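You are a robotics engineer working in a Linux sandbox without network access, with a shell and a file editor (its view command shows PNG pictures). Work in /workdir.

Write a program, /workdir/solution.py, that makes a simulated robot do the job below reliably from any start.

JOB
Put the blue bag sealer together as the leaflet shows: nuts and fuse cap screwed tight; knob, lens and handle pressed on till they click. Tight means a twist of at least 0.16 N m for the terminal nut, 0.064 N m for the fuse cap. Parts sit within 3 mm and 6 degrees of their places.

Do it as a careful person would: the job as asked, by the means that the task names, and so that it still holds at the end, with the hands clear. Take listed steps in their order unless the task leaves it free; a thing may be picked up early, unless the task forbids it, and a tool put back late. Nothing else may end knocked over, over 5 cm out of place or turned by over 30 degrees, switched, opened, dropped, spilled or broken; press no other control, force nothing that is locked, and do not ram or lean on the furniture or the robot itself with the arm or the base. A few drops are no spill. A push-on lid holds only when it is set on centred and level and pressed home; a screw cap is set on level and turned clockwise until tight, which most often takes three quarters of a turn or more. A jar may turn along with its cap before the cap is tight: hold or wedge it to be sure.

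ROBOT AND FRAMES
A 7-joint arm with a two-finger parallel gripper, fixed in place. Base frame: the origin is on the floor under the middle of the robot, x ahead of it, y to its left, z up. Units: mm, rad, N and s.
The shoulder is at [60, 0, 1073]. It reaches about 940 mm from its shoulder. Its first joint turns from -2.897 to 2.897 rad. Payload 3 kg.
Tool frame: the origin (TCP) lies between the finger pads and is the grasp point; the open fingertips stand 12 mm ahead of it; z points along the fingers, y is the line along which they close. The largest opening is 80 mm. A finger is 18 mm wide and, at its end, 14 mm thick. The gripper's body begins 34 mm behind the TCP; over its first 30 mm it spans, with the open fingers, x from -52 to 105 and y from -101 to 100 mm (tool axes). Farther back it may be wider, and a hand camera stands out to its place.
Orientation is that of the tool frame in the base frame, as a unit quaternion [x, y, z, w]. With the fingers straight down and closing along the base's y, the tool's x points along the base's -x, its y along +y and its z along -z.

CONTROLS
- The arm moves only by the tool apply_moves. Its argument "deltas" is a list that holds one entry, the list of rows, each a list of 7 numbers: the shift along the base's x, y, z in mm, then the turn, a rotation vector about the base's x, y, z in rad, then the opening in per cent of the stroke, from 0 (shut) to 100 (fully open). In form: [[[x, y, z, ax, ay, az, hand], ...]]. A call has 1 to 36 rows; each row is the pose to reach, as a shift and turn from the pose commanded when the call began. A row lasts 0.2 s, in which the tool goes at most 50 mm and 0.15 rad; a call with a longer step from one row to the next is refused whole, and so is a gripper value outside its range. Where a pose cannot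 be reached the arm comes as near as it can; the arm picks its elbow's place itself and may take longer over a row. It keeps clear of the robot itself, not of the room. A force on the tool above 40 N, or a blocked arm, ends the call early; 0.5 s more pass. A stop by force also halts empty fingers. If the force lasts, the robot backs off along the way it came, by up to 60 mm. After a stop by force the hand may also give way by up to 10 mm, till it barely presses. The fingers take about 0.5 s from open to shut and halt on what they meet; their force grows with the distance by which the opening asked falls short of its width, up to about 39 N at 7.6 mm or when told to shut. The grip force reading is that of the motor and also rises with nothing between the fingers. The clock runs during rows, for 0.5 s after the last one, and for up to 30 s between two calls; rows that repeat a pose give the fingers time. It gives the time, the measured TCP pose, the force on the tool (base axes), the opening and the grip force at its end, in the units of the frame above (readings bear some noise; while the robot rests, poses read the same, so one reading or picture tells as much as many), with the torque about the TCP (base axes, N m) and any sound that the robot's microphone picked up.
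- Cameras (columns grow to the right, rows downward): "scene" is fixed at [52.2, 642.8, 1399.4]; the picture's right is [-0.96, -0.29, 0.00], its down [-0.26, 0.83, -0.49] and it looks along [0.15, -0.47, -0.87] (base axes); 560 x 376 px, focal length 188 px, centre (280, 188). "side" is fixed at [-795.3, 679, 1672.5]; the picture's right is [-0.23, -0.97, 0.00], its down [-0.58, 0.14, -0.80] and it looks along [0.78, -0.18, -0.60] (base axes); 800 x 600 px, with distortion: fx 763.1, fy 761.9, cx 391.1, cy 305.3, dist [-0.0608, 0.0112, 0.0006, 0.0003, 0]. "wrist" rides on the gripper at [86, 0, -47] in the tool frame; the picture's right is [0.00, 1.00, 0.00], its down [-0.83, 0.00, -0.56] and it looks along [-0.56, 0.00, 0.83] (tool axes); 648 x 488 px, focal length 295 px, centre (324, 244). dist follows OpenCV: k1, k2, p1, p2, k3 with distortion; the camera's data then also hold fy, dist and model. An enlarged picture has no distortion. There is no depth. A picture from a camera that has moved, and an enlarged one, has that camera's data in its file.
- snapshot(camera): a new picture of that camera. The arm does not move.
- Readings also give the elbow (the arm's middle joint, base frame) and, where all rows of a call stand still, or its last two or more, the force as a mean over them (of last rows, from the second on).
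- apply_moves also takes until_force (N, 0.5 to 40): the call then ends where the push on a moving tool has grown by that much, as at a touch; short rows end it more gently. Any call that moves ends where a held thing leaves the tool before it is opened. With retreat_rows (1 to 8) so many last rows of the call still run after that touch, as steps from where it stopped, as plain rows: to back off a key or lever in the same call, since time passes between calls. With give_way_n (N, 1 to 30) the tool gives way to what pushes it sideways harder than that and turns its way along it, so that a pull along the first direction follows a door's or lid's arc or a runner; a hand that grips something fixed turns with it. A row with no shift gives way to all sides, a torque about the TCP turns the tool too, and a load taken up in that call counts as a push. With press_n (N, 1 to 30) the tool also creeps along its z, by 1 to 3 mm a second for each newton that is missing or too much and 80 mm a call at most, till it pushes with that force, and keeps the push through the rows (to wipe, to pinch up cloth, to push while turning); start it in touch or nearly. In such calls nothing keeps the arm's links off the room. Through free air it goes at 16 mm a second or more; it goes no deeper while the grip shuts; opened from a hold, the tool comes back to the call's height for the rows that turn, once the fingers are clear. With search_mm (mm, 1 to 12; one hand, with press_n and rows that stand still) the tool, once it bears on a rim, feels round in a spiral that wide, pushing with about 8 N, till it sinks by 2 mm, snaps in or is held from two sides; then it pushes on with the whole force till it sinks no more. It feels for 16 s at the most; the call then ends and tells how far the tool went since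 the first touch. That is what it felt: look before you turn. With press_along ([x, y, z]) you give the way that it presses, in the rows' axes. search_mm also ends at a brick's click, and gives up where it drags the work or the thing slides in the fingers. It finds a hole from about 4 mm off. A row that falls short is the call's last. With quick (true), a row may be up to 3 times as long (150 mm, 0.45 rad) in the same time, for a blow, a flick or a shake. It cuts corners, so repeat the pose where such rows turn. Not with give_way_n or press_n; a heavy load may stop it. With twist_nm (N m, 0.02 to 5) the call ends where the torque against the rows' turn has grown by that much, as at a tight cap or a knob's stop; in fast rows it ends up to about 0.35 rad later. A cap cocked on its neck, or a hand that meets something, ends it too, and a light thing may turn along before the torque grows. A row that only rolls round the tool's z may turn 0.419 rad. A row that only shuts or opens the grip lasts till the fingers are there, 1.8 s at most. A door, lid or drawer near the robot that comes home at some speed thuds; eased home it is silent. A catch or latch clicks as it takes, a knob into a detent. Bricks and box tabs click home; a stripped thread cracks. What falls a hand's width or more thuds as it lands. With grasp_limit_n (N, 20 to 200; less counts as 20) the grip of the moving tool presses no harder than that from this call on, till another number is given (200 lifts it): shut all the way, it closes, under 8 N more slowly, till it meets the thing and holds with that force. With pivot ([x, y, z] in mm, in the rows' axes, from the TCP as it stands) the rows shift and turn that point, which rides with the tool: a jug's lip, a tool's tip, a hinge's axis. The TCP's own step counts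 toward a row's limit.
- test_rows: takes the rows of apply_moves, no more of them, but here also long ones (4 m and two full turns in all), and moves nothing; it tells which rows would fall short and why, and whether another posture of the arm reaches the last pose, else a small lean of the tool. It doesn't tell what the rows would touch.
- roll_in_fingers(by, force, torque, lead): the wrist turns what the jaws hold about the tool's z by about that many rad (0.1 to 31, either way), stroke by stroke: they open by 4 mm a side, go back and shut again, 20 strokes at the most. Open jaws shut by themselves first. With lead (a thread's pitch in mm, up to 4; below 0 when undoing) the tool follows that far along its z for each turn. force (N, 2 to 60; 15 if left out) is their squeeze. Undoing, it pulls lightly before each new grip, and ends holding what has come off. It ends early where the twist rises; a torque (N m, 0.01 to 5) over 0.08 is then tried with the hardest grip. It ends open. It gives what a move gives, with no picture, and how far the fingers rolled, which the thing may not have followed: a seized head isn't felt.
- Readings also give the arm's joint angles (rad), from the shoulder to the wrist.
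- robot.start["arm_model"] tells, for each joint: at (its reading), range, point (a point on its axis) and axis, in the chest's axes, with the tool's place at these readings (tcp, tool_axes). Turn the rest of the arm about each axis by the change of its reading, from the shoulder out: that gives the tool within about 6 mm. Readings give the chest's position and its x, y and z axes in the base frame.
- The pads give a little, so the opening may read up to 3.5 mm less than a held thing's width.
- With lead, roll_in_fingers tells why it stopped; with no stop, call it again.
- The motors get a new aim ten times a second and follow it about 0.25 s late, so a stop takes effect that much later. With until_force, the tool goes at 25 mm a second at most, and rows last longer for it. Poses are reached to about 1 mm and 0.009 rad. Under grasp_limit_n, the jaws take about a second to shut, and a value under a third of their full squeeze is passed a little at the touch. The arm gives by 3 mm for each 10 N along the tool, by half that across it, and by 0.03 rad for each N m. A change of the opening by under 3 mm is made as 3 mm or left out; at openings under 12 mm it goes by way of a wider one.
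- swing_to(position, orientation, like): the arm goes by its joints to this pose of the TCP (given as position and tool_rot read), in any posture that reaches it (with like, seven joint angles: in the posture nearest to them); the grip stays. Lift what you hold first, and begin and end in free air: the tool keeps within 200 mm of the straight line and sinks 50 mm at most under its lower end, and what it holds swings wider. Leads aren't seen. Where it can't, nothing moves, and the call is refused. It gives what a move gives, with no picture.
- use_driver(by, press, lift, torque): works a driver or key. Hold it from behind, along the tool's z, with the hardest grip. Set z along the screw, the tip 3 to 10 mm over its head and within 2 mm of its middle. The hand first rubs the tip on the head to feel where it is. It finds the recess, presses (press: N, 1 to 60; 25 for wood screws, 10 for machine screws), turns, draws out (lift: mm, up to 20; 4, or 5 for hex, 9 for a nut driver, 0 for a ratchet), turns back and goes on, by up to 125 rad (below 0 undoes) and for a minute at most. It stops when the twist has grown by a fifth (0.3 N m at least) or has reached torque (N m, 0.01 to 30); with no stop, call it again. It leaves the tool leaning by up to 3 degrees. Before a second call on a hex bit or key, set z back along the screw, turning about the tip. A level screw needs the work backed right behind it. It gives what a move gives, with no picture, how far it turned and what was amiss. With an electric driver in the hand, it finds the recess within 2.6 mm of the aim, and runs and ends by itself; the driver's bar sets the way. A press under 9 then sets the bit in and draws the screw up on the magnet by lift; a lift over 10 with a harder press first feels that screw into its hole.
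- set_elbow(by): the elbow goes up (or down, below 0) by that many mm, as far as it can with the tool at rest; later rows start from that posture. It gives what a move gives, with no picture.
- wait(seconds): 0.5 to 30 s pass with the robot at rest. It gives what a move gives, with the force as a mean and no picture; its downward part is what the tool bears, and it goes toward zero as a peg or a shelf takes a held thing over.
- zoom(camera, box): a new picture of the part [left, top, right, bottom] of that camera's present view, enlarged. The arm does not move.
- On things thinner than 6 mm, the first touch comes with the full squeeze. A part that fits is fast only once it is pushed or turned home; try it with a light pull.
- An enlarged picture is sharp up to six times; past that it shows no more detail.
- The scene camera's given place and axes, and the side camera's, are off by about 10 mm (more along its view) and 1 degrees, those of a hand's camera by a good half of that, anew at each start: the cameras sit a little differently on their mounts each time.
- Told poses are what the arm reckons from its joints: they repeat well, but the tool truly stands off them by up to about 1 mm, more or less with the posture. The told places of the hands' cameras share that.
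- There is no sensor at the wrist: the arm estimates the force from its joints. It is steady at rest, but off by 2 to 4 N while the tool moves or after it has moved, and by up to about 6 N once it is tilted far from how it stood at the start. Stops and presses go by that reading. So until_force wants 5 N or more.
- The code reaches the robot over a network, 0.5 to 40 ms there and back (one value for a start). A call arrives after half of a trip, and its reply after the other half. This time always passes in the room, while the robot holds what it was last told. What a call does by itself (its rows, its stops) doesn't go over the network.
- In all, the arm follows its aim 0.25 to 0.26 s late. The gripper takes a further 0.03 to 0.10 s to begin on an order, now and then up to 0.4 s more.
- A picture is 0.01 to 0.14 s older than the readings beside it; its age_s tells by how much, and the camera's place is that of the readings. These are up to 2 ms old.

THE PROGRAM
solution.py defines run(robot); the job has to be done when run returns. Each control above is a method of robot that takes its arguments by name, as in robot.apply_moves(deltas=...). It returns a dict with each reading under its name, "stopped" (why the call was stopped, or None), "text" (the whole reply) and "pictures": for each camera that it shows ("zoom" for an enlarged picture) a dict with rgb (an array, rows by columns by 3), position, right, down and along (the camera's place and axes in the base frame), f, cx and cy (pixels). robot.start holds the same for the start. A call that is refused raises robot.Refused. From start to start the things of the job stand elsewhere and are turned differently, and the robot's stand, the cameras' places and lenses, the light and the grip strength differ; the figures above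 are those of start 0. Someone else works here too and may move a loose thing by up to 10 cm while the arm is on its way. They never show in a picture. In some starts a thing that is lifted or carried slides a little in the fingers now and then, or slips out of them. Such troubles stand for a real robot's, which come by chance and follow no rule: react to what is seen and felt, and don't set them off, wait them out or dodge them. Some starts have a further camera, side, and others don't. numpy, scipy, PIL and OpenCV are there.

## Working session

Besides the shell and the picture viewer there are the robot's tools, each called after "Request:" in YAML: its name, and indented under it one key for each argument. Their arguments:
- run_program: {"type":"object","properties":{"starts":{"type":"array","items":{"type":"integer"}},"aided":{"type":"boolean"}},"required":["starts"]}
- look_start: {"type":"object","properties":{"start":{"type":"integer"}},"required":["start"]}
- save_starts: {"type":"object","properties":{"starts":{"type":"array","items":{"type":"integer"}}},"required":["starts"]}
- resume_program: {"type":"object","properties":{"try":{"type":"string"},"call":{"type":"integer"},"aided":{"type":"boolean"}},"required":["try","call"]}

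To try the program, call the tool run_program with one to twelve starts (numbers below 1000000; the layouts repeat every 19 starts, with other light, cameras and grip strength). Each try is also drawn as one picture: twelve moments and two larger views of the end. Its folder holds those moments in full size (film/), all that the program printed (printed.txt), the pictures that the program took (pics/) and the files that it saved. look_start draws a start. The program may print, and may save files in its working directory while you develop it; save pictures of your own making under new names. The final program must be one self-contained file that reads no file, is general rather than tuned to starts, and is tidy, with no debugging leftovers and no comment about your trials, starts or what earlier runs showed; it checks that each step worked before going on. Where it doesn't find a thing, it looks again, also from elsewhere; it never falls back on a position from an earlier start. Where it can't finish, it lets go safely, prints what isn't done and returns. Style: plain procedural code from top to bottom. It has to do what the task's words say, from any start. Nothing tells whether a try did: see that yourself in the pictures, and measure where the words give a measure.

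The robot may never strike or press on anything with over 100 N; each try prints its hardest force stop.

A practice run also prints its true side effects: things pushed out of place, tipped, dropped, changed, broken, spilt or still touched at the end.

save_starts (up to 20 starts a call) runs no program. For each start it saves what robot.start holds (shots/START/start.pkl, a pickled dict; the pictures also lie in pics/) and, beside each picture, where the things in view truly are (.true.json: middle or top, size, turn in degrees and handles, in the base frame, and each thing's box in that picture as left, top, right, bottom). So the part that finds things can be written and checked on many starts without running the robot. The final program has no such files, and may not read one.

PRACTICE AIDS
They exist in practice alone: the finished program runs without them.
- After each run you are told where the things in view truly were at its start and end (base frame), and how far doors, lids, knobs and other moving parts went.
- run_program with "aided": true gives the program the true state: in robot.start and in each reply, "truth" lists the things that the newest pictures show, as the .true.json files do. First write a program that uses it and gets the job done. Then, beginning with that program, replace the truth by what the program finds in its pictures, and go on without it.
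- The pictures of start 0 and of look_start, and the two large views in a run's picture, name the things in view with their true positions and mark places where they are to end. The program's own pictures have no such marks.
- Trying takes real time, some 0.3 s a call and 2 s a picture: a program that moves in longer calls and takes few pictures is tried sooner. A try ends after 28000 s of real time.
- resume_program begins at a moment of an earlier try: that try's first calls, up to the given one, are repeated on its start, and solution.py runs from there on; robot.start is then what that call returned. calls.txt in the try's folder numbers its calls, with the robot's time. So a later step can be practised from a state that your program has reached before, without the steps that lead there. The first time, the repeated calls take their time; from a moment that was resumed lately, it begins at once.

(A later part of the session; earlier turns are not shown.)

```bash
cd /workdir && cat src/40_robot.py src/45_space.py src/50_survey.py
```

```text
# ---------------------------------------------------------------- moving the arm
# "job" is a dict with the robot, its last reading, the opening it was last told, and what is known so far.

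SHOULDER = np.array([60.0, 0.0, 1073.0])
FINGERTIP = 12.0
TRAVEL_HEIGHT = 160.0
TOUCH = 8.0


class Trouble(Exception):
    """A step did not work out."""


def hand_pose(place, heading, pitch=0.0):
    """Fingers down, with the camera looking along the heading; pitch turns the camera's view downward."""
    return level_pose(place, heading) @ pose(turn=(0, np.pi + pitch, 0))


def shifted(T, shift):
    return pose(shift) @ T


def raised(T, height):
    return shifted(T, (0, 0, height))


def backed(T, distance):
    return T @ pose((0, 0, -distance))


def tilt_of(T):
    """The angle between a thing's upright and the vertical."""
    return np.arccos(np.clip(T[2, 2], -1, 1))


def heading_of(T):
    return np.arctan2(-T[0, 1], T[1, 1])


def azimuth_of(place):
    return np.arctan2(place[1] - SHOULDER[1], place[0] - SHOULDER[0])


def wrist_angle(T):
    """The hand's heading against the arm's, counted from the middle of the last joint's range."""
    return wrap(heading_of(T) - azimuth_of(T[:3, 3]) - np.pi / 4)


def within_reach(T):
    outward = T[:3, 3] - SHOULDER
    wrist = outward - 207 * T[:3, 2] - 88 * unit(outward - T[:3, 2] * (outward @ T[:3, 2]))
    ahead, aside, _ = level_pose((0, 0, 0), -azimuth_of(T[:3, 3]))[:3, :3] @ T[:3, 2]
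    return 215 < np.linalg.norm(wrist) < 708 and ahead < 0.55 and abs(wrist_angle(T)) + abs(aside) < 2.75


def tool_pose(job):
    T = pose(job["reading"]["position"])
    T[:3, :3] = Rotation.from_quat(job["reading"]["tool_rot"]).as_matrix()
    return T


def path_between(start, end, pace, turn_pace, wound=0.0):
    """Poses from start to end, turning the way round that the wrist can go.
    Wound is by how many whole turns the wrist's angle at the start differs from what the pose tells."""
    shift = end[:3, 3] - start[:3, 3]
    spin = wrist_angle(end) - wrist_angle(start) - 2 * np.pi * wound + wrap(azimuth_of(end[:3, 3]) - azimuth_of(start[:3, 3]))
    lean = turn_of(inverse(start) @ level_pose((0, 0, 0), -spin) @ end)
    count = max(1, int(np.ceil(max(np.linalg.norm(shift) / pace, np.hypot(spin, np.linalg.norm(lean)) / turn_pace))))
    poses = []
    for share in np.arange(1, count + 1) / count:
        T = level_pose((0, 0, 0), share * spin) @ start @ pose(turn=share * lean)
        T[:3, 3] = start[:3, 3] + share * shift
        poses.append(T)
    return poses


def command(job, control, **arguments):
    job["reading"] = getattr(job["robot"], control)(**arguments)
    job["clicked"] |= any(sound in job["reading"]["text"] for sound in ("snap", "click"))
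    return job["reading"]


def follow(job, poses, **options):
    """Goes through the poses, one to a row. Returns whether it got through without a stop."""
    while poses:
        here, rows = tool_pose(job), []
        step = poses[0] @ inverse(here)
        if np.linalg.norm(poses[0][:3, 3] - here[:3, 3]) > 49 or np.linalg.norm(turn_of(step)) > 0.149:
            return False
        for T in poses[:36]:
            turn = turn_of(T @ inverse(here))
            if np.linalg.norm(turn) > 2.8:
                break
            rows.append([float(value) for value in (*(T[:3, 3] - here[:3, 3]), *turn, job["opening"])])
        if command(job, "apply_moves", deltas=[rows], **options)["stopped"]:
            return False
        poses = poses[len(rows):]
    return True


def move(job, *targets, pace=40.0, turn_pace=0.12, **options):
    """Goes through the target poses at the pace (mm a row). Returns whether it got there without a stop."""
    poses, start = [], tool_pose(job)
    wound = np.round((-job["reading"]["joint angles"][6] - np.pi / 4 - wrist_angle(start)) / (2 * np.pi))
    for target in targets:
        poses += path_between(start, target, pace, turn_pace, wound) + [target]
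        start, wound = target, 0
    return follow(job, poses, **options)


def stay(job, rows, **options):
    return command(job, "apply_moves", deltas=[[[0.0] * 6 + [job["opening"]]] * rows], **options)


def set_opening(job, width, **options):
    """Opens or shuts the fingers to the width in mm; returns the width they come to."""
    job["opening"] = float(np.clip(100 * width / STROKE, 0, 100))
    return stay(job, 2, **options)["width"]


def at_height(job, T, height):
    """The pose straight above or below T, that far over the counter."""
    return raised(T, job["case"][2, 3] + height - T[2, 3])


def travel(job, target):
    """Goes to the target: straight if it is close by, else up, over everything on the counter, and down."""
    here = tool_pose(job)
    if np.linalg.norm(target[:2, 3] - here[:2, 3]) < 15 and np.linalg.norm(turn_of(inverse(here) @ target)) < 0.15:
        return move(job, target)
    stops = [at_height(job, T, TRAVEL_HEIGHT) for T in (here, target)]
    return move(job, *[stop for stop, T in zip(stops, (here, target)) if stop[2, 3] > T[2, 3] + 1], target)


# ---------------------------------------------------------------- the hand camera

def told_camera(picture):
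    T = pose(picture["position"])
    T[:3, :3] = Rotation.from_matrix(np.c_[picture["right"], picture["down"], picture["along"]]).as_matrix()
    return T


def take_view(job):
    """A picture from the hand camera, with all that is needed to measure in it."""
    picture = job["robot"].snapshot(camera="wrist")["pictures"]["wrist"]
    tool = told_camera(picture) @ inverse(job["told_mount"])
    view = {"rgb": picture["rgb"], "tones": tones_of(picture["rgb"]), "colours": colours_of(picture["rgb"]),
            "f": picture["f"], "centre": np.array([picture["cx"], picture["cy"]]) - 0.5,
            "tool": tool, "screens": [(finger_shape(job["reading"]["width"]), tool)]}
    set_mount([view], job["mount"])
    return view


def set_mount(views, mount):
    for view in views:
        view["camera"] = view["tool"] @ mount
        view["free"] = free_of_fingers(view)


def viewpoint(job, target, heading, pitch, distance):
    """The hand's pose from which the camera looks straight at the target."""
    T = hand_pose((0, 0, 0), heading, pitch)
    camera = T @ job["mount"]
    return shifted(T, target - camera[:3, 3] - distance * camera[:3, 2])


# ---------------------------------------------------------------- keeping clear of things

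MARGIN = 10.0


def other_things(job, part):
    """The name and pose of everything on the counter that has been found, other than the part."""
    return [("case", job["case"])] + [(thing["name"], thing["pose"]) for thing in job["things"]
                                      if thing is not part and thing["pose"] is not None]


def obstacles(job, part):
    """Points on everything, other than the part, that the hand has to keep clear of."""
    return np.vstack([job["backdrop"], *job["bumps"]] + [apply(T, BODIES[name]) for name, T in other_things(job, part)])


def around(points, place, radius):
    return points[np.hypot(*(points[:, :2] - place[:2]).T) < radius]


def hand_blocks(opening, shut=0.0):
    """The fingertips and fingers with the room that they sweep as they shut, the body and the camera:
    how far each spans in x and in y to either side, and its front in z."""
    return [(-9, 9, shut / 2, opening / 2 + 14, FINGERTIP), (-11, 11, shut / 2 + 4, opening / 2 + 28, -8),
            (-35, 35, -101, 101, -38), (-52, 90, -45, 45, -46), (-52, 105, -45, 45, -57)]


def clearance(hand, opening, points, shut=0.0):
    """The least gap between the points and the hand as it comes in to that pose."""
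    x, y, z = apply(inverse(hand), points).T
    return min(np.max([back - x, x - ahead, inner - np.abs(y), np.abs(y) - outer, z - front], axis=0).min(initial=99.0)
               for back, ahead, inner, outer, front in hand_blocks(opening, shut))


def lowest_point(hand, opening):
    """The height of the hand's lowest corner."""
    return min(apply(hand, grid_of((back, ahead), (-outer, outer), [front]))[:, 2].min()
               for back, ahead, _, outer, front in hand_blocks(opening))


def clear_height(job, hand, opening, points, margin=MARGIN):
    """The pose at which the hand, on its way straight up from there, is clear of everything by the margin."""
    points = around(points, hand[:3, 3], 230)
    hand = raised(hand, max(0.0, job["case"][2, 3] + 2 * margin - lowest_point(hand, opening)))
    for _ in range(60):
        gap = clearance(hand, opening, points)
        if gap > margin - 0.5:
            break
        hand = raised(hand, max(2.0, margin - gap))
    return hand


def clear_with_load(job, part, hand, points):
    """The lowest pose straight above or below the hand's at which it and the held part are clear of everything."""
    frame = level_pose((*hand[:2, 3], 0), heading_of(hand))
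    load = apply(inverse(frame) @ hand @ job["held"], BODIES[part["name"]][::5])
    local = apply(inverse(frame), around(points, hand[:3, 3], 260))
    below = ((local[:, :2] > load[:, :2].min(axis=0) - MARGIN) & (local[:, :2] < load[:, :2].max(axis=0) + MARGIN)).all(axis=1)
    ground = local[below, 2].max(initial=job["case"][2, 3] + RIM)
    return clear_height(job, raised(hand, ground + MARGIN - load[:, 2].min()), job["width"], points)


def transport(job, part, target):
    """Takes the held part to over the target, slowly and no higher than it takes to clear what is in the way."""
    here, points = tool_pose(job), obstacles(job, part)
    route = [here]
    if part["name"] in LONG and abs(wrist_angle(target) - wrist_angle(here)) > 1.6:
        route += path_between(here, shifted(target, here[:3, 3] - target[:3, 3]), 12, 0.06)
    route += path_between(route[-1], target, 12, 0.06)
    needed = np.array([clear_with_load(job, part, T, points)[2, 3] for T in route])
    needed[[0, -1]] = np.maximum(needed[[0, -1]], (here[2, 3], target[2, 3]))
    heights = np.minimum(np.maximum.accumulate(needed), np.maximum.accumulate(needed[::-1])[::-1])
    poses = [here]
    for T, before, height, after in zip(route, np.r_[heights[0], heights], heights, np.r_[heights[1:], heights[-1]]):
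        poses += path_between(poses[-1], raised(T, max(before, height, after) - T[2, 3]), 13, 0.07)
    return follow(job, poses[1:] + poses[-1:])


# ---------------------------------------------------------------- surveying the counter

SURE = 0.42

# Spots in the case's frame to look at, each with the hand's turn and pitch and the camera's distance.
OVERVIEW = [(340, -80, 0.0, 0.3, 270), (280, -70, 0.9, 0.1, 290), (90, 40, 1.5, 0.3, 330), (60, -80, -0.7, 0.2, 290),
            (-20, -70, 0.0, 0.0, 290), (-150, 10, 1.5, 0.3, 330), (-370, -70, 1.0, 0.25, 290), (-320, -70, 0.0, 0.2, 290)]

# Where in the case's frame things are looked for first, how high they lie, and how far they may be turned.
STRIP_TRAY = (((-560, -240), (-170, 120)), 12, 0.3)
FRONT = (((-250, -240), (250, -50)), 0, 0.5)
KNOB_TRAY = (((140, -240), (520, 120)), 3, np.pi)
HOMES = {"bar": STRIP_TRAY, "element": STRIP_TRAY, "cover": STRIP_TRAY, "rail": STRIP_TRAY, "arm": FRONT,
         "nut": KNOB_TRAY, "stand": KNOB_TRAY, "fuse": KNOB_TRAY, "cap": KNOB_TRAY, "knob": KNOB_TRAY,
         "lens": KNOB_TRAY, "handle": KNOB_TRAY, "pin": (KNOB_TRAY[0], 18, 0.5),
         "tray": (KNOB_TRAY[0], 0, 0.5), "rack": (STRIP_TRAY[0], 0, 0.3)}


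def named(job, name):
    return next(thing for thing in job["things"] if thing["name"] == name)


def find_case(job):
    """Sweeps the camera round the robot until it sees the case; returns the views taken."""
    first = azimuth_of(tool_pose(job)[:3, 3])
    way = 0.35 if first < 0.45 else -0.35
    views, points = [], np.zeros((0, 3))
    for step in (0, 1, 2, 3, 4, 1.5, -1, -2, -3):
        azimuth = np.clip(first + step * way, -2.5, 2.5)
        move(job, hand_pose(SHOULDER + (380 * np.cos(azimuth), 380 * np.sin(azimuth), -30), azimuth))
        views.append(take_view(job))
        if len(views) < 2:
            continue
        job["mount"] = mount_by_fingers(views, job["told_mount"])
        set_mount(views, job["mount"])
        points = np.vstack([points, matched_points(*views[-2:])])
        height = counter_height(points)
        if height is None:
            continue
        frame = level_pose((*SHOULDER[:2], height), azimuth - np.pi / 2)
        T, sure = find("case", views[-3:], frame, ((-600, 200), (600, 900)), np.pi / 2)
        if sure > 0.55:
            job["case"] = T
            return views
    raise Trouble("the sealer's case is not in sight")


def look_at(job, x, y, z, turn, pitch, distance):
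    """A view of a spot in the case's frame, from the front turned by that much."""
    target, heading = apply(job["case"], (x, y, z)), yaw_of(job["case"]) + np.pi / 2 + turn
    for extra in (0.0, 0.15, 0.3, -0.15, -0.3):
        T = viewpoint(job, target, heading, pitch + extra, distance)
        if within_reach(T):
            break
    travel(job, clear_height(job, T, STROKE, obstacles(job, None)))
    return take_view(job)


def look_over_counter(job, spots):
    """Takes views of the spots, beginning at the nearer end of their row."""
    here = apply(inverse(job["case"]), tool_pose(job)[:3, 3])
    if abs(spots[0][0] - here[0]) > abs(spots[-1][0] - here[0]):
        spots = spots[::-1]
    return [look_at(job, x, y, 0, *rest) for x, y, *rest in spots]


def spot_loose_things(job, views):
    """Looks for everything that is not fitted yet where it usually lies; the fuse stands in its stand."""
    loose = [thing for thing in job["things"] if not thing["done"]]
    for thing in loose:
        thing["pose"] = None
    for thing in loose:
        area, height, turn_range = HOMES[thing["name"]]
        doubts = [(place, 0.12) for place in thing["missed"]]
        doubts += [(T[:3, 3], 1.0) for name, T in other_things(job, thing) if name == thing["name"]]
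        if thing["name"] == "fuse" and thing["last"] is None and named(job, "stand")["pose"] is not None:
            thing["pose"] = named(job, "stand")["pose"].copy()
            continue
        T, sure = find(thing["name"], views, raised(job["case"], height), area, turn_range, doubts)
        thing["pose"] = T if sure > SURE else None


def survey(job):
    """Finds the case, settles the camera's mount and the counter's height, and finds the loose parts."""
    high_views = find_case(job)
    views = look_over_counter(job, OVERVIEW)
    matches = counter_matches(views, job["case"], np.array([-600, -240]), (560, 80))
    if len(matches) > 40:
        job["mount"], job["case"][2, 3] = mount_by_counter(views, matches, job["mount"], job["case"][2, 3])
    set_mount(views + high_views, job["mount"])
    job["case"], _ = pin_down("case", job["case"], facing(views, job["case"], 3), (6, 6, 0), 0.02)
    marks = [matched_points(a, b) for a, b in zip(high_views + views, (high_views + views)[1:])]
    job["backdrop"] = apply(job["case"], backdrop_points(apply(inverse(job["case"]), np.vstack(marks))))
    job["overview"], job["counter"] = views, job["case"].copy()
    spot_loose_things(job, views)


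def fitted_shapes(job):
    return [(SHAPES[part["name"]], part["pose"]) for part in job["parts"] if part["done"]]


def set_case(job, T):
    """Gives the case, and the parts that are fitted to it, a new pose."""
    for part in job["parts"]:
        if part["done"]:
            part["pose"] = T @ inverse(job["case"]) @ part["pose"]
    job["case"] = T


def see_case(job, view, others=()):
    """Corrects the pose of the case, which slides easily; returns whether it shows in the view."""
    shape, screens = SHAPES["case"], fitted_shapes(job) + list(others)
    turns = np.outer(np.linspace(-0.06, 0.06, 13), (0, 0, 1))
    T, share = fit_near_or_far(shape, job["case"], scan(shape, job["case"], [view], (12, 12, 0), 1.5, turns, screens),
                               view, (1, 1, 0.5, 0.0005, 0.0005, 0.003), screens)
    if share > 0.44:
        set_case(job, T)
    return share > 0.44


def look_for_case(job):
    """Finds the case again after it has been moved."""
    for turn in (0.0, 0.5):
        views = look_over_counter(job, [(60, -40, turn - 0.6, 0.2, 320), (-40, -40, turn + 0.3, 0.1, 320)])
        T, sure = find("case", views, job["case"], ((-330, -250), (330, 250)), np.pi / 2)
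        if sure > 0.4:
            set_case(job, T)
            return
    raise Trouble("the sealer's case is not in sight")


def look_again(job):
    """Takes the views of the first survey once more, beginning at the nearer end of their row."""
    views, here = [], tool_pose(job)[:3, 3]
    first, last = (np.linalg.norm(job["overview"][end]["tool"][:3, 3] - here) for end in (0, -1))
    for before in job["overview"][::1 if first < last else -1]:
        travel(job, before["tool"])
        views.append(take_view(job))
    return views


def hunt_round(job, part, views, spot, radius):
    """The best pose for the part within the radius of a spot in the case's frame, and how sure that is."""
    others = [(name, T) for name, T in other_things(job, part)
              if len(around(apply(inverse(job["case"]) @ T, BODIES[name]), spot, radius + face_size(part["name"]) + 40))]
    points = np.vstack([job["backdrop"] + 10 * HIGHEST * UP] + [apply(T, BODIES[name]) for name, T in others])
    return hunt(part["name"], views, job["case"], points, [(SHAPES[name], T) for name, T in others], spot[:2], radius,
                [(place, 0.12) for place in part["missed"]])


def look_round(job, spot, distance):
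    """Three views of a spot in the case's frame, from different sides."""
    views = [look_at(job, *spot, turn, pitch, distance) for turn, pitch in ((1.1, 0.3), (0.2, 0.1), (-0.8, 0.35))]
    if np.hypot(*spot[:2]) < 200 and distance > 250:
        see_case(job, views[1])
    return views


def confirm(job, part, T, sure):
    """Looks closely at what may be the part, to tell how it lies; returns whether it is the part."""
    if sure < 0.6 * SURE:
        return False
    spot = apply(inverse(job["case"]) @ T, MIDDLES[part["name"]])
    views = look_round(job, spot, 190 + 0.5 * face_size(part["name"]))
    T, sure = hunt_round(job, part, views, spot, 12 + 0.15 * face_size(part["name"]))
    if sure > SURE:
        part["pose"] = T
    else:
        part["missed"].append(T[:3, 3])
    return sure > SURE


def look_for(job, part):
    """Looks for a part that is not where it was thought to be: round where it last was, then all over the counter."""
    job["opening"] = 100.0
    if part["last"] is not None:
        spot = apply(inverse(job["case"]), part["last"]) * (1, 1, 0)
        views = look_round(job, spot, 340)
        for radius in (70, 170, 170):
            if confirm(job, part, *hunt_round(job, part, views, spot, radius)):
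                return
    for turn in (0.0, -0.5):
        views = look_over_counter(job, [(x, y, own + turn, *rest) for x, y, own, *rest in OVERVIEW]) if turn else look_again(job)
        if not see_case(job, facing(views, job["case"], 1)[0]):
            look_for_case(job)
        spot_loose_things(job, views)
        if part["pose"] is not None:
            return
        found = [hunt_round(job, part, facing(views, job["case"] @ pose(spot), 3), spot, 170)
                 for spot in grid_of(np.arange(-480, 481, 240), (-130, 80), [0])]
        if any(confirm(job, part, *candidate) for candidate in sorted(found, key=lambda candidate: -candidate[1])[:3]):
            return
    raise Trouble(f"the {part['label']} is not in sight")
```

```bash
cd /workdir && cat src/30_shapes.py dev/common.py dev/skip.py; cat show.py
```

```text
# ---------------------------------------------------------------- the sealer's parts
# The case's frame: x from the hinge to the free end, y from the controls to the back, z up from the counter.
# Every part has its origin in the middle of its underside; the hinge pin in the middle of its head.

STROKE = 80.0
DECK = 60.0
STRIP_Y = 12.0
STUD_X = (-75.0, 145.0)
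STRIP_X = 35.0
RAIL_Y = (STRIP_Y + 21.5, STRIP_Y - 21.5)
CONTROL_Y = -36.0
FUSE_X, TIMER_X, LAMP_X = -60.0, 35.0, 115.0
HINGE_X, HINGE_Z = -138.0, 96.0
TAB_X = 110.0
RIM = 13.0


def case_shape():
    shape = block((-165, -52.5, 5), (165, 52.5, DECK + 0.2), 4.2)
    for x in STUD_X:
        shape += rod((x, STRIP_Y, DECK), 2.8, 20, bevel=(0.8, 0.8))
    for x in (STRIP_X - 60, STRIP_X + 60):
        for y in RAIL_Y:
            shape += rod((x, y, DECK), 1.95, 12.1, bevel=(0.8, 0.8))
    shape += rod((FUSE_X, CONTROL_Y, DECK + 0.2), 7.5, 18) + ring((FUSE_X, CONTROL_Y, DECK + 18.2), 4.5)
    shape += ring((TIMER_X, CONTROL_Y, DECK + 2.2), 7) + rod((TIMER_X, CONTROL_Y, DECK + 2.2), 2.9, 10.9, bevel=(0.8, 0.8))
    shape += ring((LAMP_X, CONTROL_Y, DECK + 1.1), 9.1) + rod((LAMP_X, CONTROL_Y, DECK + 1.1), 4, 8.8, bevel=(1, 1))
    for y in (STRIP_Y - 22.7, STRIP_Y + 18.9):
        shape += block((HINGE_X - 19.9, y, DECK + 0.2), (HINGE_X + 19.9, y + 3.8, 110))
        shape += ring((HINGE_X, y, HINGE_Z), 3.75, 1)
    return shape + solid_box((HINGE_X - 18, STRIP_Y - 19, DECK), (HINGE_X + 18, STRIP_Y + 19, 82))


def drilled_strip(length, width, height, pitch, bore):
    return (block((-length / 2, -width / 2, 0), (length / 2, width / 2, height))
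            + ring((-pitch / 2, 0, height), bore / 2) + ring((pitch / 2, 0, height), bore / 2))


def element_shape():
    shape = block((-102, -3, 0), (102, 3, 1))
    for x in (-110, 110):
        shape += block((x - 8, -8, 0), (x + 8, 8, 1)) + ring((x, 0, 1), 3.5)
    return shape


def arm_shape():
    return (block((-149.8, -17.9, 0), (-126.2, 17.9, 35)) + block((-126.2, -18, 15), (150, 18, 35), 2.3)
            + ring((HINGE_X, -17.9, 25), 3.6, 1) + ring((HINGE_X, 17.9, 25), 3.6, 1)
            + block((TAB_X - 12, -6, 35), (TAB_X + 12, 6, 43.7)) + block((TAB_X - 10.6, -4.6, 42), (TAB_X + 10.6, 4.6, 45))
            + solid_box((-57, -5.5, 0), (126, 5.5, 15)))


def pin_shape():
    return ring((0, -7.5, 0), 6.5, 1) + rod((0, -5.2, 0), 8, 12.7, 1) + rod((0, 7.5, 0), 3, 56, 1, bevel=(1.6, 3.7))


def tray_shape(half_length):
    shape = solid_box((-half_length, -115, 3), (half_length, 115, 4))
    for side in (-1, 1):
        shape += line((side * (half_length - 0.4), -105, RIM), (side * (half_length - 0.4), 105, RIM))
        shape += line((10 - half_length, side * 114.8, RIM), (half_length - 10, side * 114.8, RIM))
        shape += solid_box((side * (half_length - 1.5) - 1.5, -115, 4), (side * (half_length - 1.5) + 1.5, 115, RIM))
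        shape += solid_box((-half_length, side * 113.5 - 1.5, 4), (half_length, side * 113.5 + 1.5, RIM))
    return shape


SHAPES = {
    "case": case_shape(),
    "bar": drilled_strip(240, 22, 8, 220, 7.2),
    "element": element_shape(),
    "nut": rod((0, 0, 3), 11.55, 10) + ring((0, 0, 13), 3.3) + rod((0, 0, 0), 7, 3) + ring((0, 0, 0), 3.3),
    "cover": block((-95, -14.2, 0), (95, 14.2, 9.7)),
    "rail": drilled_strip(159.8, 13, 9, 120, 5.6),
    "fuse": rod((0, 0, 0), 3.1, 32, bevel=(0.5, 0.5)) + ring((0, 0, 26.3), 3.1) + ring((0, 0, 5.7), 3.1),
    "cap": rod((0, 0, 0), 11.65, 26.9, bevel=(1.15, 2.5)) + ring((0, 0, 0), 8.2),
    "knob": rod((0, 0, 0), 12.5, 17, bevel=(1.5, 5)) + ring((0, 0, 0), 3.4),
    "lens": rod((0, 0, 0), 8.5, 13.2, bevel=(1.0, 3.5)) + solid_rod((0, 0, 0), 5, 14.8) + ring((0, 0, 0), 4.4),
    "arm": arm_shape(),
    "pin": pin_shape(),
    "handle": block((-36.1, -23, 0), (36.1, 23, 14.2)) + block((-36.1, -23.2, 9), (36.1, 23.2, 19.4), 5),
    "tray": tray_shape(105),
    "rack": tray_shape(140) + solid_box((-54, -100, 4), (-46, 100, 12)) + solid_box((46, -100, 4), (54, 100, 12)),
    "stand": block((-9.7, -9.7, 0), (9.7, 9.7, 12.5), 0.8),
}

BODIES = {name: surface_points(shape) for name, shape in SHAPES.items()}
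MIDDLES = {name: (body.min(axis=0) + body.max(axis=0)) / 2 for name, body in BODIES.items()}
REVERSIBLE = ("bar", "element", "rail", "fuse")
LONG = ("bar", "element", "cover", "rail", "arm")

# The turn about its upright after which a thing looks the same; 0 for round things.
PERIODS = {"case": 2 * np.pi, "arm": 2 * np.pi, "pin": 2 * np.pi, "stand": np.pi / 2,
           "bar": np.pi, "element": np.pi, "cover": np.pi, "rail": np.pi, "handle": np.pi,
           "tray": np.pi, "rack": np.pi, "nut": 0, "fuse": 0, "cap": 0, "knob": 0, "lens": 0}

# Colours against the picture's grey, as the middle and spread of log green, log red/green and log blue/green.
COLOURS = {
    "blue": ((0.1, -0.35, 0.35), (0.8, 0.2, 0.17)),
    "pale": ((0.8, 0.0, 0.03), (0.5, 0.13, 0.17)),
    "steel": ((0.5, 0.0, 0.03), (0.9, 0.13, 0.17)),
    "grey": ((0.2, -0.03, 0.05), (0.5, 0.12, 0.12)),
    "black": ((-0.7, -0.03, 0.06), (0.5, 0.14, 0.14)),
    "tan": ((0.4, 0.24, -0.32), (0.7, 0.12, 0.14)),
    "copper": ((-0.2, 0.5, -0.48), (0.9, 0.16, 0.2)),
    "brass": ((0.2, 0.25, -1.0), (0.9, 0.18, 0.35)),
    "red": ((-0.8, 1.4, 0.0), (0.9, 0.5, 0.35)),
}

# What a thing shows from above: colour, height, and patches (x, y, half length, half width, corner radius).
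FACES = {
    "case": ("blue", DECK, [(0, 0, 165, 52, 4)]),
    "bar": ("pale", 8, [(0, 0, 120, 11, 1)]),
    "element": ("copper", 1, [(-110, 0, 8, 8, 1), (110, 0, 8, 8, 1)]),
    "nut": ("brass", 13, [(0, 0, 11.5, 11.5, 11.5)]),
    "cover": ("tan", 9.7, [(0, 0, 95, 14, 1)]),
    "rail": ("pale", 9, [(0, 0, 80, 6.5, 1)]),
    "fuse": ("steel", 32, [(0, 0, 3.1, 3.1, 3.1)]),
    "cap": ("black", 26, [(0, 0, 11.5, 11.5, 11.5)]),
    "knob": ("pale", 16, [(0, 0, 12, 12, 12)]),
    "lens": ("red", 11, [(0, 0, 8.5, 8.5, 8.5)]),
    "arm": ("blue", 35, [(0, 0, 150, 18, 2)]),
    "pin": ("black", 0, [(0, 0, 8, 7.5, 2)]),
    "handle": ("black", 16, [(0, 0, 36, 23, 2)]),
    "tray": ("grey", RIM, [(0, 0, 104.6, 114.8, 12)]),
    "rack": ("grey", RIM, [(0, 0, 139.6, 114.8, 12)]),
    "stand": ("tan", 12.5, [(0, 0, 9.7, 9.7, 1)]),
}


def pad_edges(width):
    shape = []
    for side in (-1, 1):
        inner, rear, joint, outer = (side * (width / 2 + depth) for depth in (1.5, 8.4, 9.33, 14.15))
        shape += line((9, joint, -5), (9, joint, 6)) + line((9, inner, -5.86), (9, joint, -5.86))
        shape += line((9, inner, 9.47), (9, outer, 9.47))
        shape += line((8, rear, -5.86), (-8, rear, -5.67)) + line((-9, inner, -5.67), (-9, rear, -5.67))
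    return shape


def finger_shape(width):
    shape = []
    for side in (-1, 1):
        for inner, outer, half, back, front in ((0.3, 14.5, 9.8, -7, 11.5), (5, 20, 11, -20, -6), (10, 30, 12, -45, -16)):
            y = sorted((side * (width / 2 + inner), side * (width / 2 + outer)))
            shape += solid_box((-half, y[0], back), (half, y[1], front))
    return shape


def free_of_fingers(view):
    """A mask of the picture that leaves the fingers out."""
    mask = np.full(view["rgb"].shape[:2], 255, np.uint8)
    fingers, tool = view["screens"][0]
    for _, low, high in fingers:
        corners = grid_of(*np.c_[low - 2, high + 2])
        cv2.fillConvexPoly(mask, cv2.convexHull(project(view, apply(tool, corners)).astype(np.int32)), 0)
    return mask



# ======== DEV ========
import pickle,time,os,sys,traceback,re
np.set_printoptions(suppress=True,linewidth=200,precision=1)
NAME={'blue sealer case':'case','insulating bar':'bar','heating element':'element','clamp rail':'rail','strip cover':'cover','ceramic fuse':'fuse','blue pressure arm':'arm','hinge pin':'pin','terminal nut':'nut','fuse cap':'cap','timer knob':'knob','lamp lens':'lens','arm handle':'handle','knob tray':'tray'}
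DEV=dict(n=0,views=[],fits=[],job=None,truth=None,log=open('dev.txt','w'),base=0,t0=time.time())
def say(*a,**k): print(*a,file=DEV['log'],flush=True,**k)
class Spy:
    def __init__(s,r): s.r=r; s.start=r.start; s.Refused=r.Refused
    def __getattr__(s,k):
        f=getattr(s.r,k)
        def g(**a):
            o=f(**a); DEV['n']+=1
            if DEV['n']>1400 or time.time()-DEV['t0']>DEV.get('limit',2400): raise RuntimeError('dev guard')
            if o.get('truth') is not None: DEV['truth']=o['truth']
            if k not in('snapshot','zoom'):
                opt={x:y for x,y in a.items() if x!='deltas'}
                txt=[l for l in o['text'].split('\n') if not l.split(':')[0].strip() in('t','position','tool_rot','wrist_force','ft_torque','width','finger_force','joint angles','elbow','mean force','chest position','chest axes',"joints allow a turn about the tool's z of",'truth','','stops so far')]
                if k!='apply_moves' or o['stopped'] or txt or DEV.get('all'):
                    j=DEV['job']; p=apply(inverse(j['case']),o['position']) if j and j.get('case') is not None and 'position' in o else ''
                    t=' '.join(txt).replace("the force on the tool changed by as much as was asked; the commanded pose now lies on the row's line, as far along as the tool got",'touch')
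                    say('  #%d'%DEV['n'],k[:5],opt,p,'F',o.get('wrist_force'),'w',o.get('width'),'|',t[:420])
            return o
        return g
_take=take_view
def take_view(job):
    v=_take(job); v['n']=DEV['n']; DEV['last']=v
    w={k:x for k,x in v.items() if k not in('tones','colours','free','rgb')}; w['rgb']=cv2.imencode('.jpg',v['rgb'],[1,95,cv2.IMWRITE_JPEG_SAMPLING_FACTOR,cv2.IMWRITE_JPEG_SAMPLING_FACTOR_444])[1].tobytes(); w['truth']=DEV['truth']; DEV['views'].append(w)
    return v
_fit=fit
def fit(shape,start,views,*a,**k):
    T,q=_fit(shape,start,views,*a,**k)
    nm=[n for n in SHAPES if SHAPES[n] is shape]
    DEV['fits'].append((nm[0] if nm else '?',T,q,[v['n'] for v in views],[([n for n in SHAPES if SHAPES[n] is s][0],P) for s,P in k.get('screens',())],sys._getframe(3 if sys._getframe(1).f_code.co_name=='<listcomp>' else 1).f_code.co_name))
    return T,q
def rel(T,ref):
    if T is None or ref is None: return 'None'
    D=inverse(ref)@T; return '%s %s'%(D[:3,3],(turn_of(D)*1000).round(0).astype(int))
def shares(k): return ' '.join('%.2f'%f[2] for f in DEV['fits'][k:])
def truth(job,*names):
    tr=DEV['truth']
    if tr is None: return
    for t in tr:
        if NAME.get(t['name']) in names:
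            say('   TRUE',t['name'],apply(inverse(job['case']),t['centre']),'yaw',round(t['yaw']-np.degrees(yaw_of(job['case']))),'tilt',t['tilt'],np.array(t['foot_top_z'])-702)
def save_state(job,tag):
    if not os.path.exists('overview.pkl'): pickle.dump([{k:x for k,x in v.items() if k not in('tones','colours','free')} for v in job['overview']],open('overview.pkl','wb'))
    pickle.dump({k:v for k,v in job.items() if k not in('robot','reading','overview')},open('state_%s.pkl'%tag,'wb')); say('== state',tag,'after call',DEV['n'],'t',job['reading']['t'],'real',int(time.time()-DEV['t0']))
def dump():
    pickle.dump(dict(views=DEV['views'],fits=DEV['fits'],job={k:v for k,v in DEV['job'].items() if k not in('robot','reading','overview')}),open('log.pkl','wb'))
def resume(robot,path,call=0):
    robot=Spy(robot); job=pickle.load(open('/workdir/runs/'+path,'rb')); job.update(robot=robot,reading=robot.start); DEV['job']=job; DEV['n']=call
    job['overview']=pickle.load(open('/workdir/runs/'+path.split('/')[0]+'/overview.pkl','rb'))
    for v in job['overview']: v.update(tones=tones_of(v['rgb']),colours=colours_of(v['rgb']))
    set_mount(job['overview'],job['mount']); return job
def wrapf(name,before=None,after=None):
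    f=globals()[name]
    def g(job,*a,**k):
        c=before(job,*a) if before else None
        k0=len(DEV['fits']); r=f(job,*a,**k)
        if after: after(job,r,c,k0,*a)
        return r
    globals()[name]=g
wrapf('see_held',lambda j,*a:j['held'].copy(),lambda j,r,c,k,p,v:say('   held#%d'%v['n'],r,shares(k),rel(j['held'],c),'w',j['reading']['width']))
wrapf('see_case',lambda j,*a:j['case'].copy(),lambda j,r,c,k,v,*a:say('   case#%d'%v['n'],r,shares(k),rel(j['case'],c)))
wrapf('look_closely',lambda j,p,v:p['pose'].copy(),lambda j,r,c,k,p,v:say('   look#%d'%v[-1]['n'],r,shares(k),rel(p['pose'],c),'at',rel(p['pose'],j['case'])))
wrapf('grip_part',None,lambda j,r,c,k,p:say('  grip',r,'w',j['reading']['width'],'force',j['reading']['finger_force'],'at',rel(tool_pose(j),j['case']).split(']')[0],'heading %.2f'%wrap(heading_of(tool_pose(j))-yaw_of(j['case'])),'wrist %.2f'%wrist_angle(tool_pose(j))))
wrapf('inspect',None,lambda j,r,c,k,p:(say('  INSPECT',p['name'],r,shares(k),rel(p['pose'],j['case']@p['seat'])),truth(j,p['name'])))
wrapf('see_at_seat',None,lambda j,r,c,k,p:say('   seat#%d'%DEV['n'],None if r is None else round(r,1),shares(k),rel(p['pose'],j['case']@p['seat'])))
def grip_text(j,p,r):
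    h=p['pose']@r['hand']; o=min(80,r['width']+ROOM)
    return '%s %s cost %.0f lean/roll %.2f %.2f pitch %.2f head %.2f swing %.1f gap %.1f low %.1f'%(r['hand'][:3,3],'direct' if r['direct'] else '!! REGRASP',r['cost'],np.arctan2(r['held'][0,2],-r['held'][2,2]),(r['widest']-r['width']-.6)*2/r['width'],np.arcsin(h[2,0]),wrap(heading_of(h)-yaw_of(j['case'])),r['swing'],clearance(h,o,obstacles(j,p),r['width']-4),lowest_point(h,o)-j['case'][2,3])
wrapf('choose_grip',lambda j,p:time.time(),lambda j,r,c,k,p:say('   choice',grip_text(j,p,r),'%.1fs'%(time.time()-c)))
wrapf('hunt_round',lambda j,*a:time.time(),lambda j,r,c,k,p,v,s,rad:say('   hunt',[x['n'] for x in v],s,int(rad),'-> %.2f'%r[1],rel(r[0],j['case']),'slant %.2f'%slant_of(p['name'],r[0][2,:3]),'%.1fs'%(time.time()-c)))
wrapf('set_down',None,lambda j,r,c,k,p:say('  !! SET_DOWN at',apply(inverse(j['case']),tool_pose(j)[:3,3]),'hand z',tool_pose(j)[2,:3].round(2).tolist(),'slant %.2f'%slant_of(p['name'],(tool_pose(j)@j['held'])[2,:3]),'low %.1f'%(apply(tool_pose(j)@j['held'],BODIES[p['name']])[:,2].min()-j['case'][2,3])))
wrapf('transport',lambda j,p,t:time.time(),lambda j,r,c,k,p,t:say('   transport',r,apply(inverse(j['case']),tool_pose(j)[:3,3]),'%.1fs'%(time.time()-c)))
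wrapf('set_on',None,lambda j,r,c,k,p:say('  set_on',r,off_seat(j,p,tool_pose(j)@j['held'])))
wrapf('look_for',lambda j,p:say('  !! LOOK_FOR',p['label']),lambda j,r,c,k,p:(say('  found',rel(p['pose'],j['case'])),truth(j,p['name'])))
wrapf('look_for_case',lambda j:say('  !! LOOK_FOR_CASE'))
wrapf('spot_loose_things',None,lambda j,r,c,k,v:say('  spotted',[(t['name'],None if t['pose'] is None else (*apply(inverse(j['case']),t['pose'][:3,3]).round().astype(int).tolist(),round(float(wrap(yaw_of(t['pose'])-yaw_of(j['case']))),2))) for t in j['things'] if not t['done']]))
wrapf('fit_part',lambda j,p:(save_state(j,str([q is p for q in j['parts']].index(True))),say('##',p['label'])))
_new=new_job
def new_job(robot):
    DEV['job']=_new(Spy(robot)); return DEV['job']
_run=run
def run(robot):
    try: _run(robot)
    except Exception: say(traceback.format_exc()); raise
    finally: dump()
wrapf('see_arm',None,lambda j,r,c,k,v,s:say('   arm#%d'%v['n'],shares(k),rel(named(j,'arm')['pose'],j['case']@named(j,'arm')['seat'])))
wrapf('smooth_cover',lambda j:say('  !! SMOOTH_COVER'))
wrapf('shove',lambda j,p:p['pose'].copy(),lambda j,r,c,k,p:say('  !! SHOVE',r,apply(inverse(j['case']),c[:3,3]),apply(inverse(j['case']),p['pose'][:3,3])))
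wrapf('tray_share',None,lambda j,r,c,k,v:say('   tray#%d %.2f'%(v['n'],r)))

def run(robot):
    job=new_job(robot); groups=[0,0,0,0,0,0,0,1,1,2,3,4,4,4]; dead=set()
    try:
        survey(job)
        for g,part in zip(groups,job['parts']):
            if g in dead: continue
            try: fit_part(job,part)
            except Trouble as t:
                say('TROUBLE',t); print('TROUBLE',t); dead.add(g)
                if job['held'] is not None: give_up_hold(job,part)
        if job["parts"][-1]["done"]: centre_arm(job)
        clear_away(job); say('END',[p['label'] for p in job['parts'] if not p['done']],'real',int(time.time()-DEV['t0']))
    except Exception: say(traceback.format_exc())
    finally: dump()
import sys,pickle,cv2,numpy as np,glob
exec(''.join(open(f).read() for f in sorted(glob.glob('/workdir/src/*.py'))))
from mont import mont
def load(run):
    L=pickle.load(open('/workdir/runs/%s/log.pkl'%run,'rb')); V={}
    for v in L['views']:
        v['rgb']=cv2.imdecode(np.frombuffer(v['rgb'],np.uint8),1); V[v['n']]=v
    L['V']=V; return L
def full(L,n):
    v=L['V'][n]
    if 'tones' not in v:
        v['tones']=tones_of(v['rgb']); v['colours']=colours_of(v['rgb']); set_mount([v],L['job']['mount'])
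    return v
def draw(v,items,crop=None,size=640):
    pts=[seen_edges(v,SHAPES[n],T,1.0,sc)['pixels'] for n,T,sc in items]
    H,W=v['rgb'].shape[:2]; x0,y0,x1,y1=0,0,W,H
    if crop and len(pts) and len(pts[-1]):
        c=(pts[-1].min(0)+pts[-1].max(0))/2; h=max(45,(pts[-1].max(0)-pts[-1].min(0)).max()/2+15)
        x0,y0=int(max(0,c[0]-h*1.33)),int(max(0,c[1]-h)); x1,y1=int(min(W,c[0]+h*1.33)),int(min(H,c[1]+h))
    s=min(size/(x1-x0),size*.753/(y1-y0)); im=cv2.resize(v['rgb'][y0:y1,x0:x1],None,fx=s,fy=s,interpolation=cv2.INTER_CUBIC)
    for k,p in enumerate(pts):
        for q in (p+.5-(x0,y0))*s: cv2.circle(im,(int(q[0]),int(q[1])),0 if s<1.5 else 1,[(0,255,0),(255,0,255),(255,255,0),(0,255,255)][k%4],-1)
    cv2.putText(im,str(v['n']),(5,18),0,.6,(255,255,0),2); return im
if __name__=='__main__':
    L=load(sys.argv[1]); out=[]
    for a in sys.argv[2:]:
        n,*nm=a.split(':'); v=full(L,int(n))
        F=[f for f in L['fits'] if f[3][-1]==int(n) and f[0]!='?' and (not nm or f[0]==nm[0])][-3:]
        print(n,[(f[0],round(f[2],2),f[5]) for f in F])
        out.append(draw(v,[(f[0],f[1],[(SHAPES[s],P) for s,P in f[4]]) for f in F],bool(nm)))
    mont(out,cols=2)
```

```bash
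cd /workdir && awk '/## strip cover/,/## fuse$/' runs/025_start65/dev.txt | cut -c1-230 | head -90
```

```text
## strip cover
   choice [30.  0. 10.] direct cost 2 lean/roll -0.00 0.00 pitch -0.00 head -3.10 swing 0.0 gap 4.4 low 9.6 0.1s
   look#203 True 0.71 0.71 0.71 [-0.   0.4  0. ] [0 0 0] at [-344.5  -36.2   11.2] [-2 -1 37]
   choice [30.  0. 10.] direct cost 2 lean/roll -0.00 0.00 pitch -0.00 head -3.10 swing 0.0 gap 4.1 low 9.6 0.2s
   look#205 True 0.75 0.75 0.78 [ 0.2 -0.1 -0.1] [0 0 0] at [-344.3  -36.4   11.1] [-3  0 37]
  grip True w 27.8 force 34.1 at [-314.5  -34.6   21.  heading -3.11 wrist 0.26
   held#210 True 0.71 0.71 [-0.  -0.2  0.2] [ 1 -2  6] w 27.8
   transport True [ 64.5  11.8 102. ] 5.8s
   held#213 True 0.63 0.63 [ 0.1 -0.   0. ] [1 0 0] w 27.8
   case#213 True 0.80 0.78 [-0.1  0.9 -0.2] [0 0 1]
   held#215 True 0.71 0.71 [ 0.  0. -0.] [0 0 0] w 27.8
   case#215 True 0.78 0.78 [-0.  -0.1  0.1] [0 0 1]
   held#217 True 0.61 0.62 [ 0.2  0.  -0. ] [0 6 0] w 27.8
   case#217 True 0.75 0.75 [-0.   0.   0.1] [0 0 0]
   held#219 True 0.64 0.64 [-0.2 -0.   0.1] [ 0 -5  0] w 27.8
   case#219 True 0.75 0.75 [ 0.1  0.1 -0.3] [0 0 0]
   held#221 True 0.82 0.82 [-0. -0. -0.] [0 0 0] w 27.8
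  set_on True [-0.3 -0.2  2.7]
   case#226 True 0.77 0.77 [ 0.2 -0.6  0.4] [0 0 1]
   seat#226 1.5 0.77 0.77 0.86 0.86 [ 0.1  0.8 -0.2] [ 1  1 -6]
  INSPECT cover True 0.77 0.77 0.86 0.86 [ 0.1  0.8 -0.2] [ 1  1 -6]
   TRUE strip cover [35.2 11.9 65.5] yaw -1 tilt 0 [61. 71.]
== state 5 after call 226 t 700.7 real 558
## back clamp rail
   choice [40.  0. 16.] direct cost 3 lean/roll -0.00 -0.00 pitch -0.00 head -3.11 swing 0.0 gap 2.5 low 15.3 0.2s
   look#228 True 0.88 0.88 0.88 [ 0.4 -0.2 -0. ] [0 0 2] at [-347.3   48.3   10.9] [-2  0 34]
   choice [40.  0. 16.] direct cost 3 lean/roll -0.00 -0.00 pitch -0.00 head -3.11 swing 0.0 gap 2.5 low 15.3 0.1s
   look#230 True 0.89 0.89 0.92 [ 0.  -0.1  0. ] [0 0 0] at [-347.3   48.1   10.9] [-2  0 34]
  grip True w 12.0 force 34.1 at [-307.1   49.9   27.3 heading -3.11 wrist 0.33
   held#235 True 0.87 0.85 [-0.9 -0.1 -0.3] [-1 -2  3] w 12.0
   transport True [ 76.7  33.8 108.1] 7.2s
   held#238 True 0.92 0.92 [0.2 0.  0.1] [ 0 -1  1] w 12.0
   case#238 True 0.77 0.77 [-0.3  0.5 -0. ] [0 0 1]
   held#240 True 0.95 0.89 [-0.  0. -0.] [0 0 0] w 12.0
   case#240 True 0.85 0.85 [ 0.2  0.1 -0.4] [ 0  0 -2]
  #242 apply {'until_force': 8.0} [76.3 35.1 88. ] F [-0.7, -2.0, -0.1] w 12.0 | stopped in row 3: touch
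   held#243 True 0.90 0.84 [-0.  -0.   0.1] [0 2 0] w 12.0
   held#245 True 0.93 0.78 [ 0.  0. -0.] [ 0 -1  0] w 12.0
   case#245 True 0.83 0.83 [ 0.  -0.1  0.3] [0 0 1]
  #247 apply {'until_force': 8.0} [76.  33.4 86.8] F [-1.9, -2.6, 0.5] w 12.0 | stopped in row 3: touch
   held#248 True 0.92 0.88 [-0.1 -0.   0. ] [0 2 0] w 12.0
   held#250 True 0.95 0.85 [ 0.1 -0.   0. ] [ 0 -2  0] w 12.0
   case#250 True 0.85 0.85 [ 0.3 -0.  -0.3] [0 0 1]
  #252 apply {'until_force': 8.0} [75.9 36.  87.6] F [-1.4, -2.2, 0.4] w 12.0 | stopped in row 3: touch
   held#253 True 0.95 0.79 [ 0.  -0.   0.2] [0 3 1] w 12.0
   held#255 True 0.92 0.89 [-0.1  0.  -0. ] [ 0 -1  0] w 12.0
   case#255 True 0.85 0.85 [-0.6 -0.5  0.3] [ 0  0 -1]
   held#257 True 0.94 0.89 [-0.   0.  -0.1] [0 1 0] w 12.0
   case#257 True 0.81 0.81 [ 0.1  0.5 -0.2] [0 0 0]
   held#259 True 0.94 0.88 [ 0. -0.  0.] [0 0 0] w 12.0
   case#259 True 0.84 0.84 [ 0.6  0.2 -0.3] [0 0 0]
   held#261 True 0.94 0.88 [-0.  0. -0.] [0 0 0] w 12.0
   case#261 True 0.84 0.84 [-0.4 -0.2  0.3] [0 0 0]
   held#263 True 0.94 0.89 [0.  0.  0.1] [0 0 0] w 12.0
  set_on True [-0.3 -1.   8.7]
   case#268 True 0.77 0.77 [-0.1 -0.9  0.2] [0 0 1]
   seat#268 4.5 0.77 0.77 0.61 0.64 [2.  2.9 2.3] [11 -8 -4]
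  INSPECT rail False 0.77 0.77 0.61 0.64 [2.  2.9 2.3] [11 -8 -4]
   TRUE clamp rail [-344.3    7.9   15.4] yaw 2 tilt 0 [12. 21.]
   TRUE clamp rail [35.8 34.1 71.6] yaw 0 tilt 20 [65. 78.]
   choice [30.  0. 16.] direct cost 76 lean/roll -0.00 -0.00 pitch 0.01 head 3.14 swing 0.0 gap -4.1 low 66.2 26.7s
   look#270 True 0.66 0.58 0.66 [-2.3 -0.1  0. ] [0 0 2] at [34.7 36.8 62.3] [11 -8 -2]
   choice [30.  0. 16.] direct cost 76 lean/roll -0.00 -0.00 pitch 0.01 head 3.14 swing 0.0 gap -4.2 low 66.2 17.3s
   look#272 True 0.60 0.59 0.63 [-0.3 -0.1  0.6] [0 0 1] at [34.4 36.8 62.9] [11 -8 -1]
  grip True w 12.3 force 34.6 at [63.7 34.5 81.6 heading 3.14 wrist 0.78
   held#278 True 0.68 0.93 [ 0.6 -0.1  6.1] [ 0 13  5] w 12.2
   transport True [63.6 33.7 95.1] 0.6s
   held#280 True 0.93 0.93 [-0.1 -0.  -0. ] [0 0 0] w 12.2
   case#280 True 0.74 0.74 [ 0.   1.1 -0. ] [0 0 1]
   held#282 True 0.94 0.94 [0.1 0.  0. ] [0 0 0] w 12.2
   case#282 True 0.78 0.78 [ 0.1 -0.  -0.2] [0 0 0]
   held#284 True 0.95 0.95 [0. 0. 0.] [0 0 0] w 12.2
   case#284 True 0.80 0.80 [-0.1 -0.   0.1] [0 0 0]
   held#286 True 0.94 0.94 [0. 0. 0.] [0 0 0] w 12.2
   case#286 True 0.77 0.77 [-0.1  0.2  0.1] [0 0 0]
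   held#288 True 0.94 0.94 [-0. -0. -0.] [0 0 0] w 12.2
   case#288 True 0.79 0.79 [-0.   0.  -0.1] [0 0 0]
   held#290 True 0.95 0.95 [-0.  0. -0.] [0 0 0] w 12.2
  set_on True [ 0.  -0.1 11.2]
   case#295 True 0.75 0.75 [ 0.2 -1.   0.3] [ 0  0 -1]
   seat#295 inf 0.75 0.75 0.67 0.63 None
  INSPECT rail False 0.75 0.75 0.67 0.63 None
   TRUE clamp rail [-344.4    8.1   15.1] yaw 2 tilt 0 [12. 21.]
   TRUE clamp rail [36.5 34.4 71.4] yaw 0 tilt 21 [65. 78.]
  !! LOOK_FOR back clamp rail
   case#299 True 0.76 0.76 [-0.3  0.6 -0.8] [ 0  0 -3]
   hunt [297, 299, 301] [35. 34.  0.] 70 -> 0.83 [35.6 34.1 66.1] [   -1  -431 -3110] slant 0.27 7.4s
   hunt [303, 305, 307] [35.6 35.3 70.4] 24 -> 0.58 [35.6 32.4 72.3] [-1155    -7    -2] slant 1.15 6.3s
  found [35.6 32.4 72.3] [-1155    -7    -2]
   TRUE clamp rail [-344.1    6.5   16. ] yaw 2 tilt 0 [12. 21.]
```

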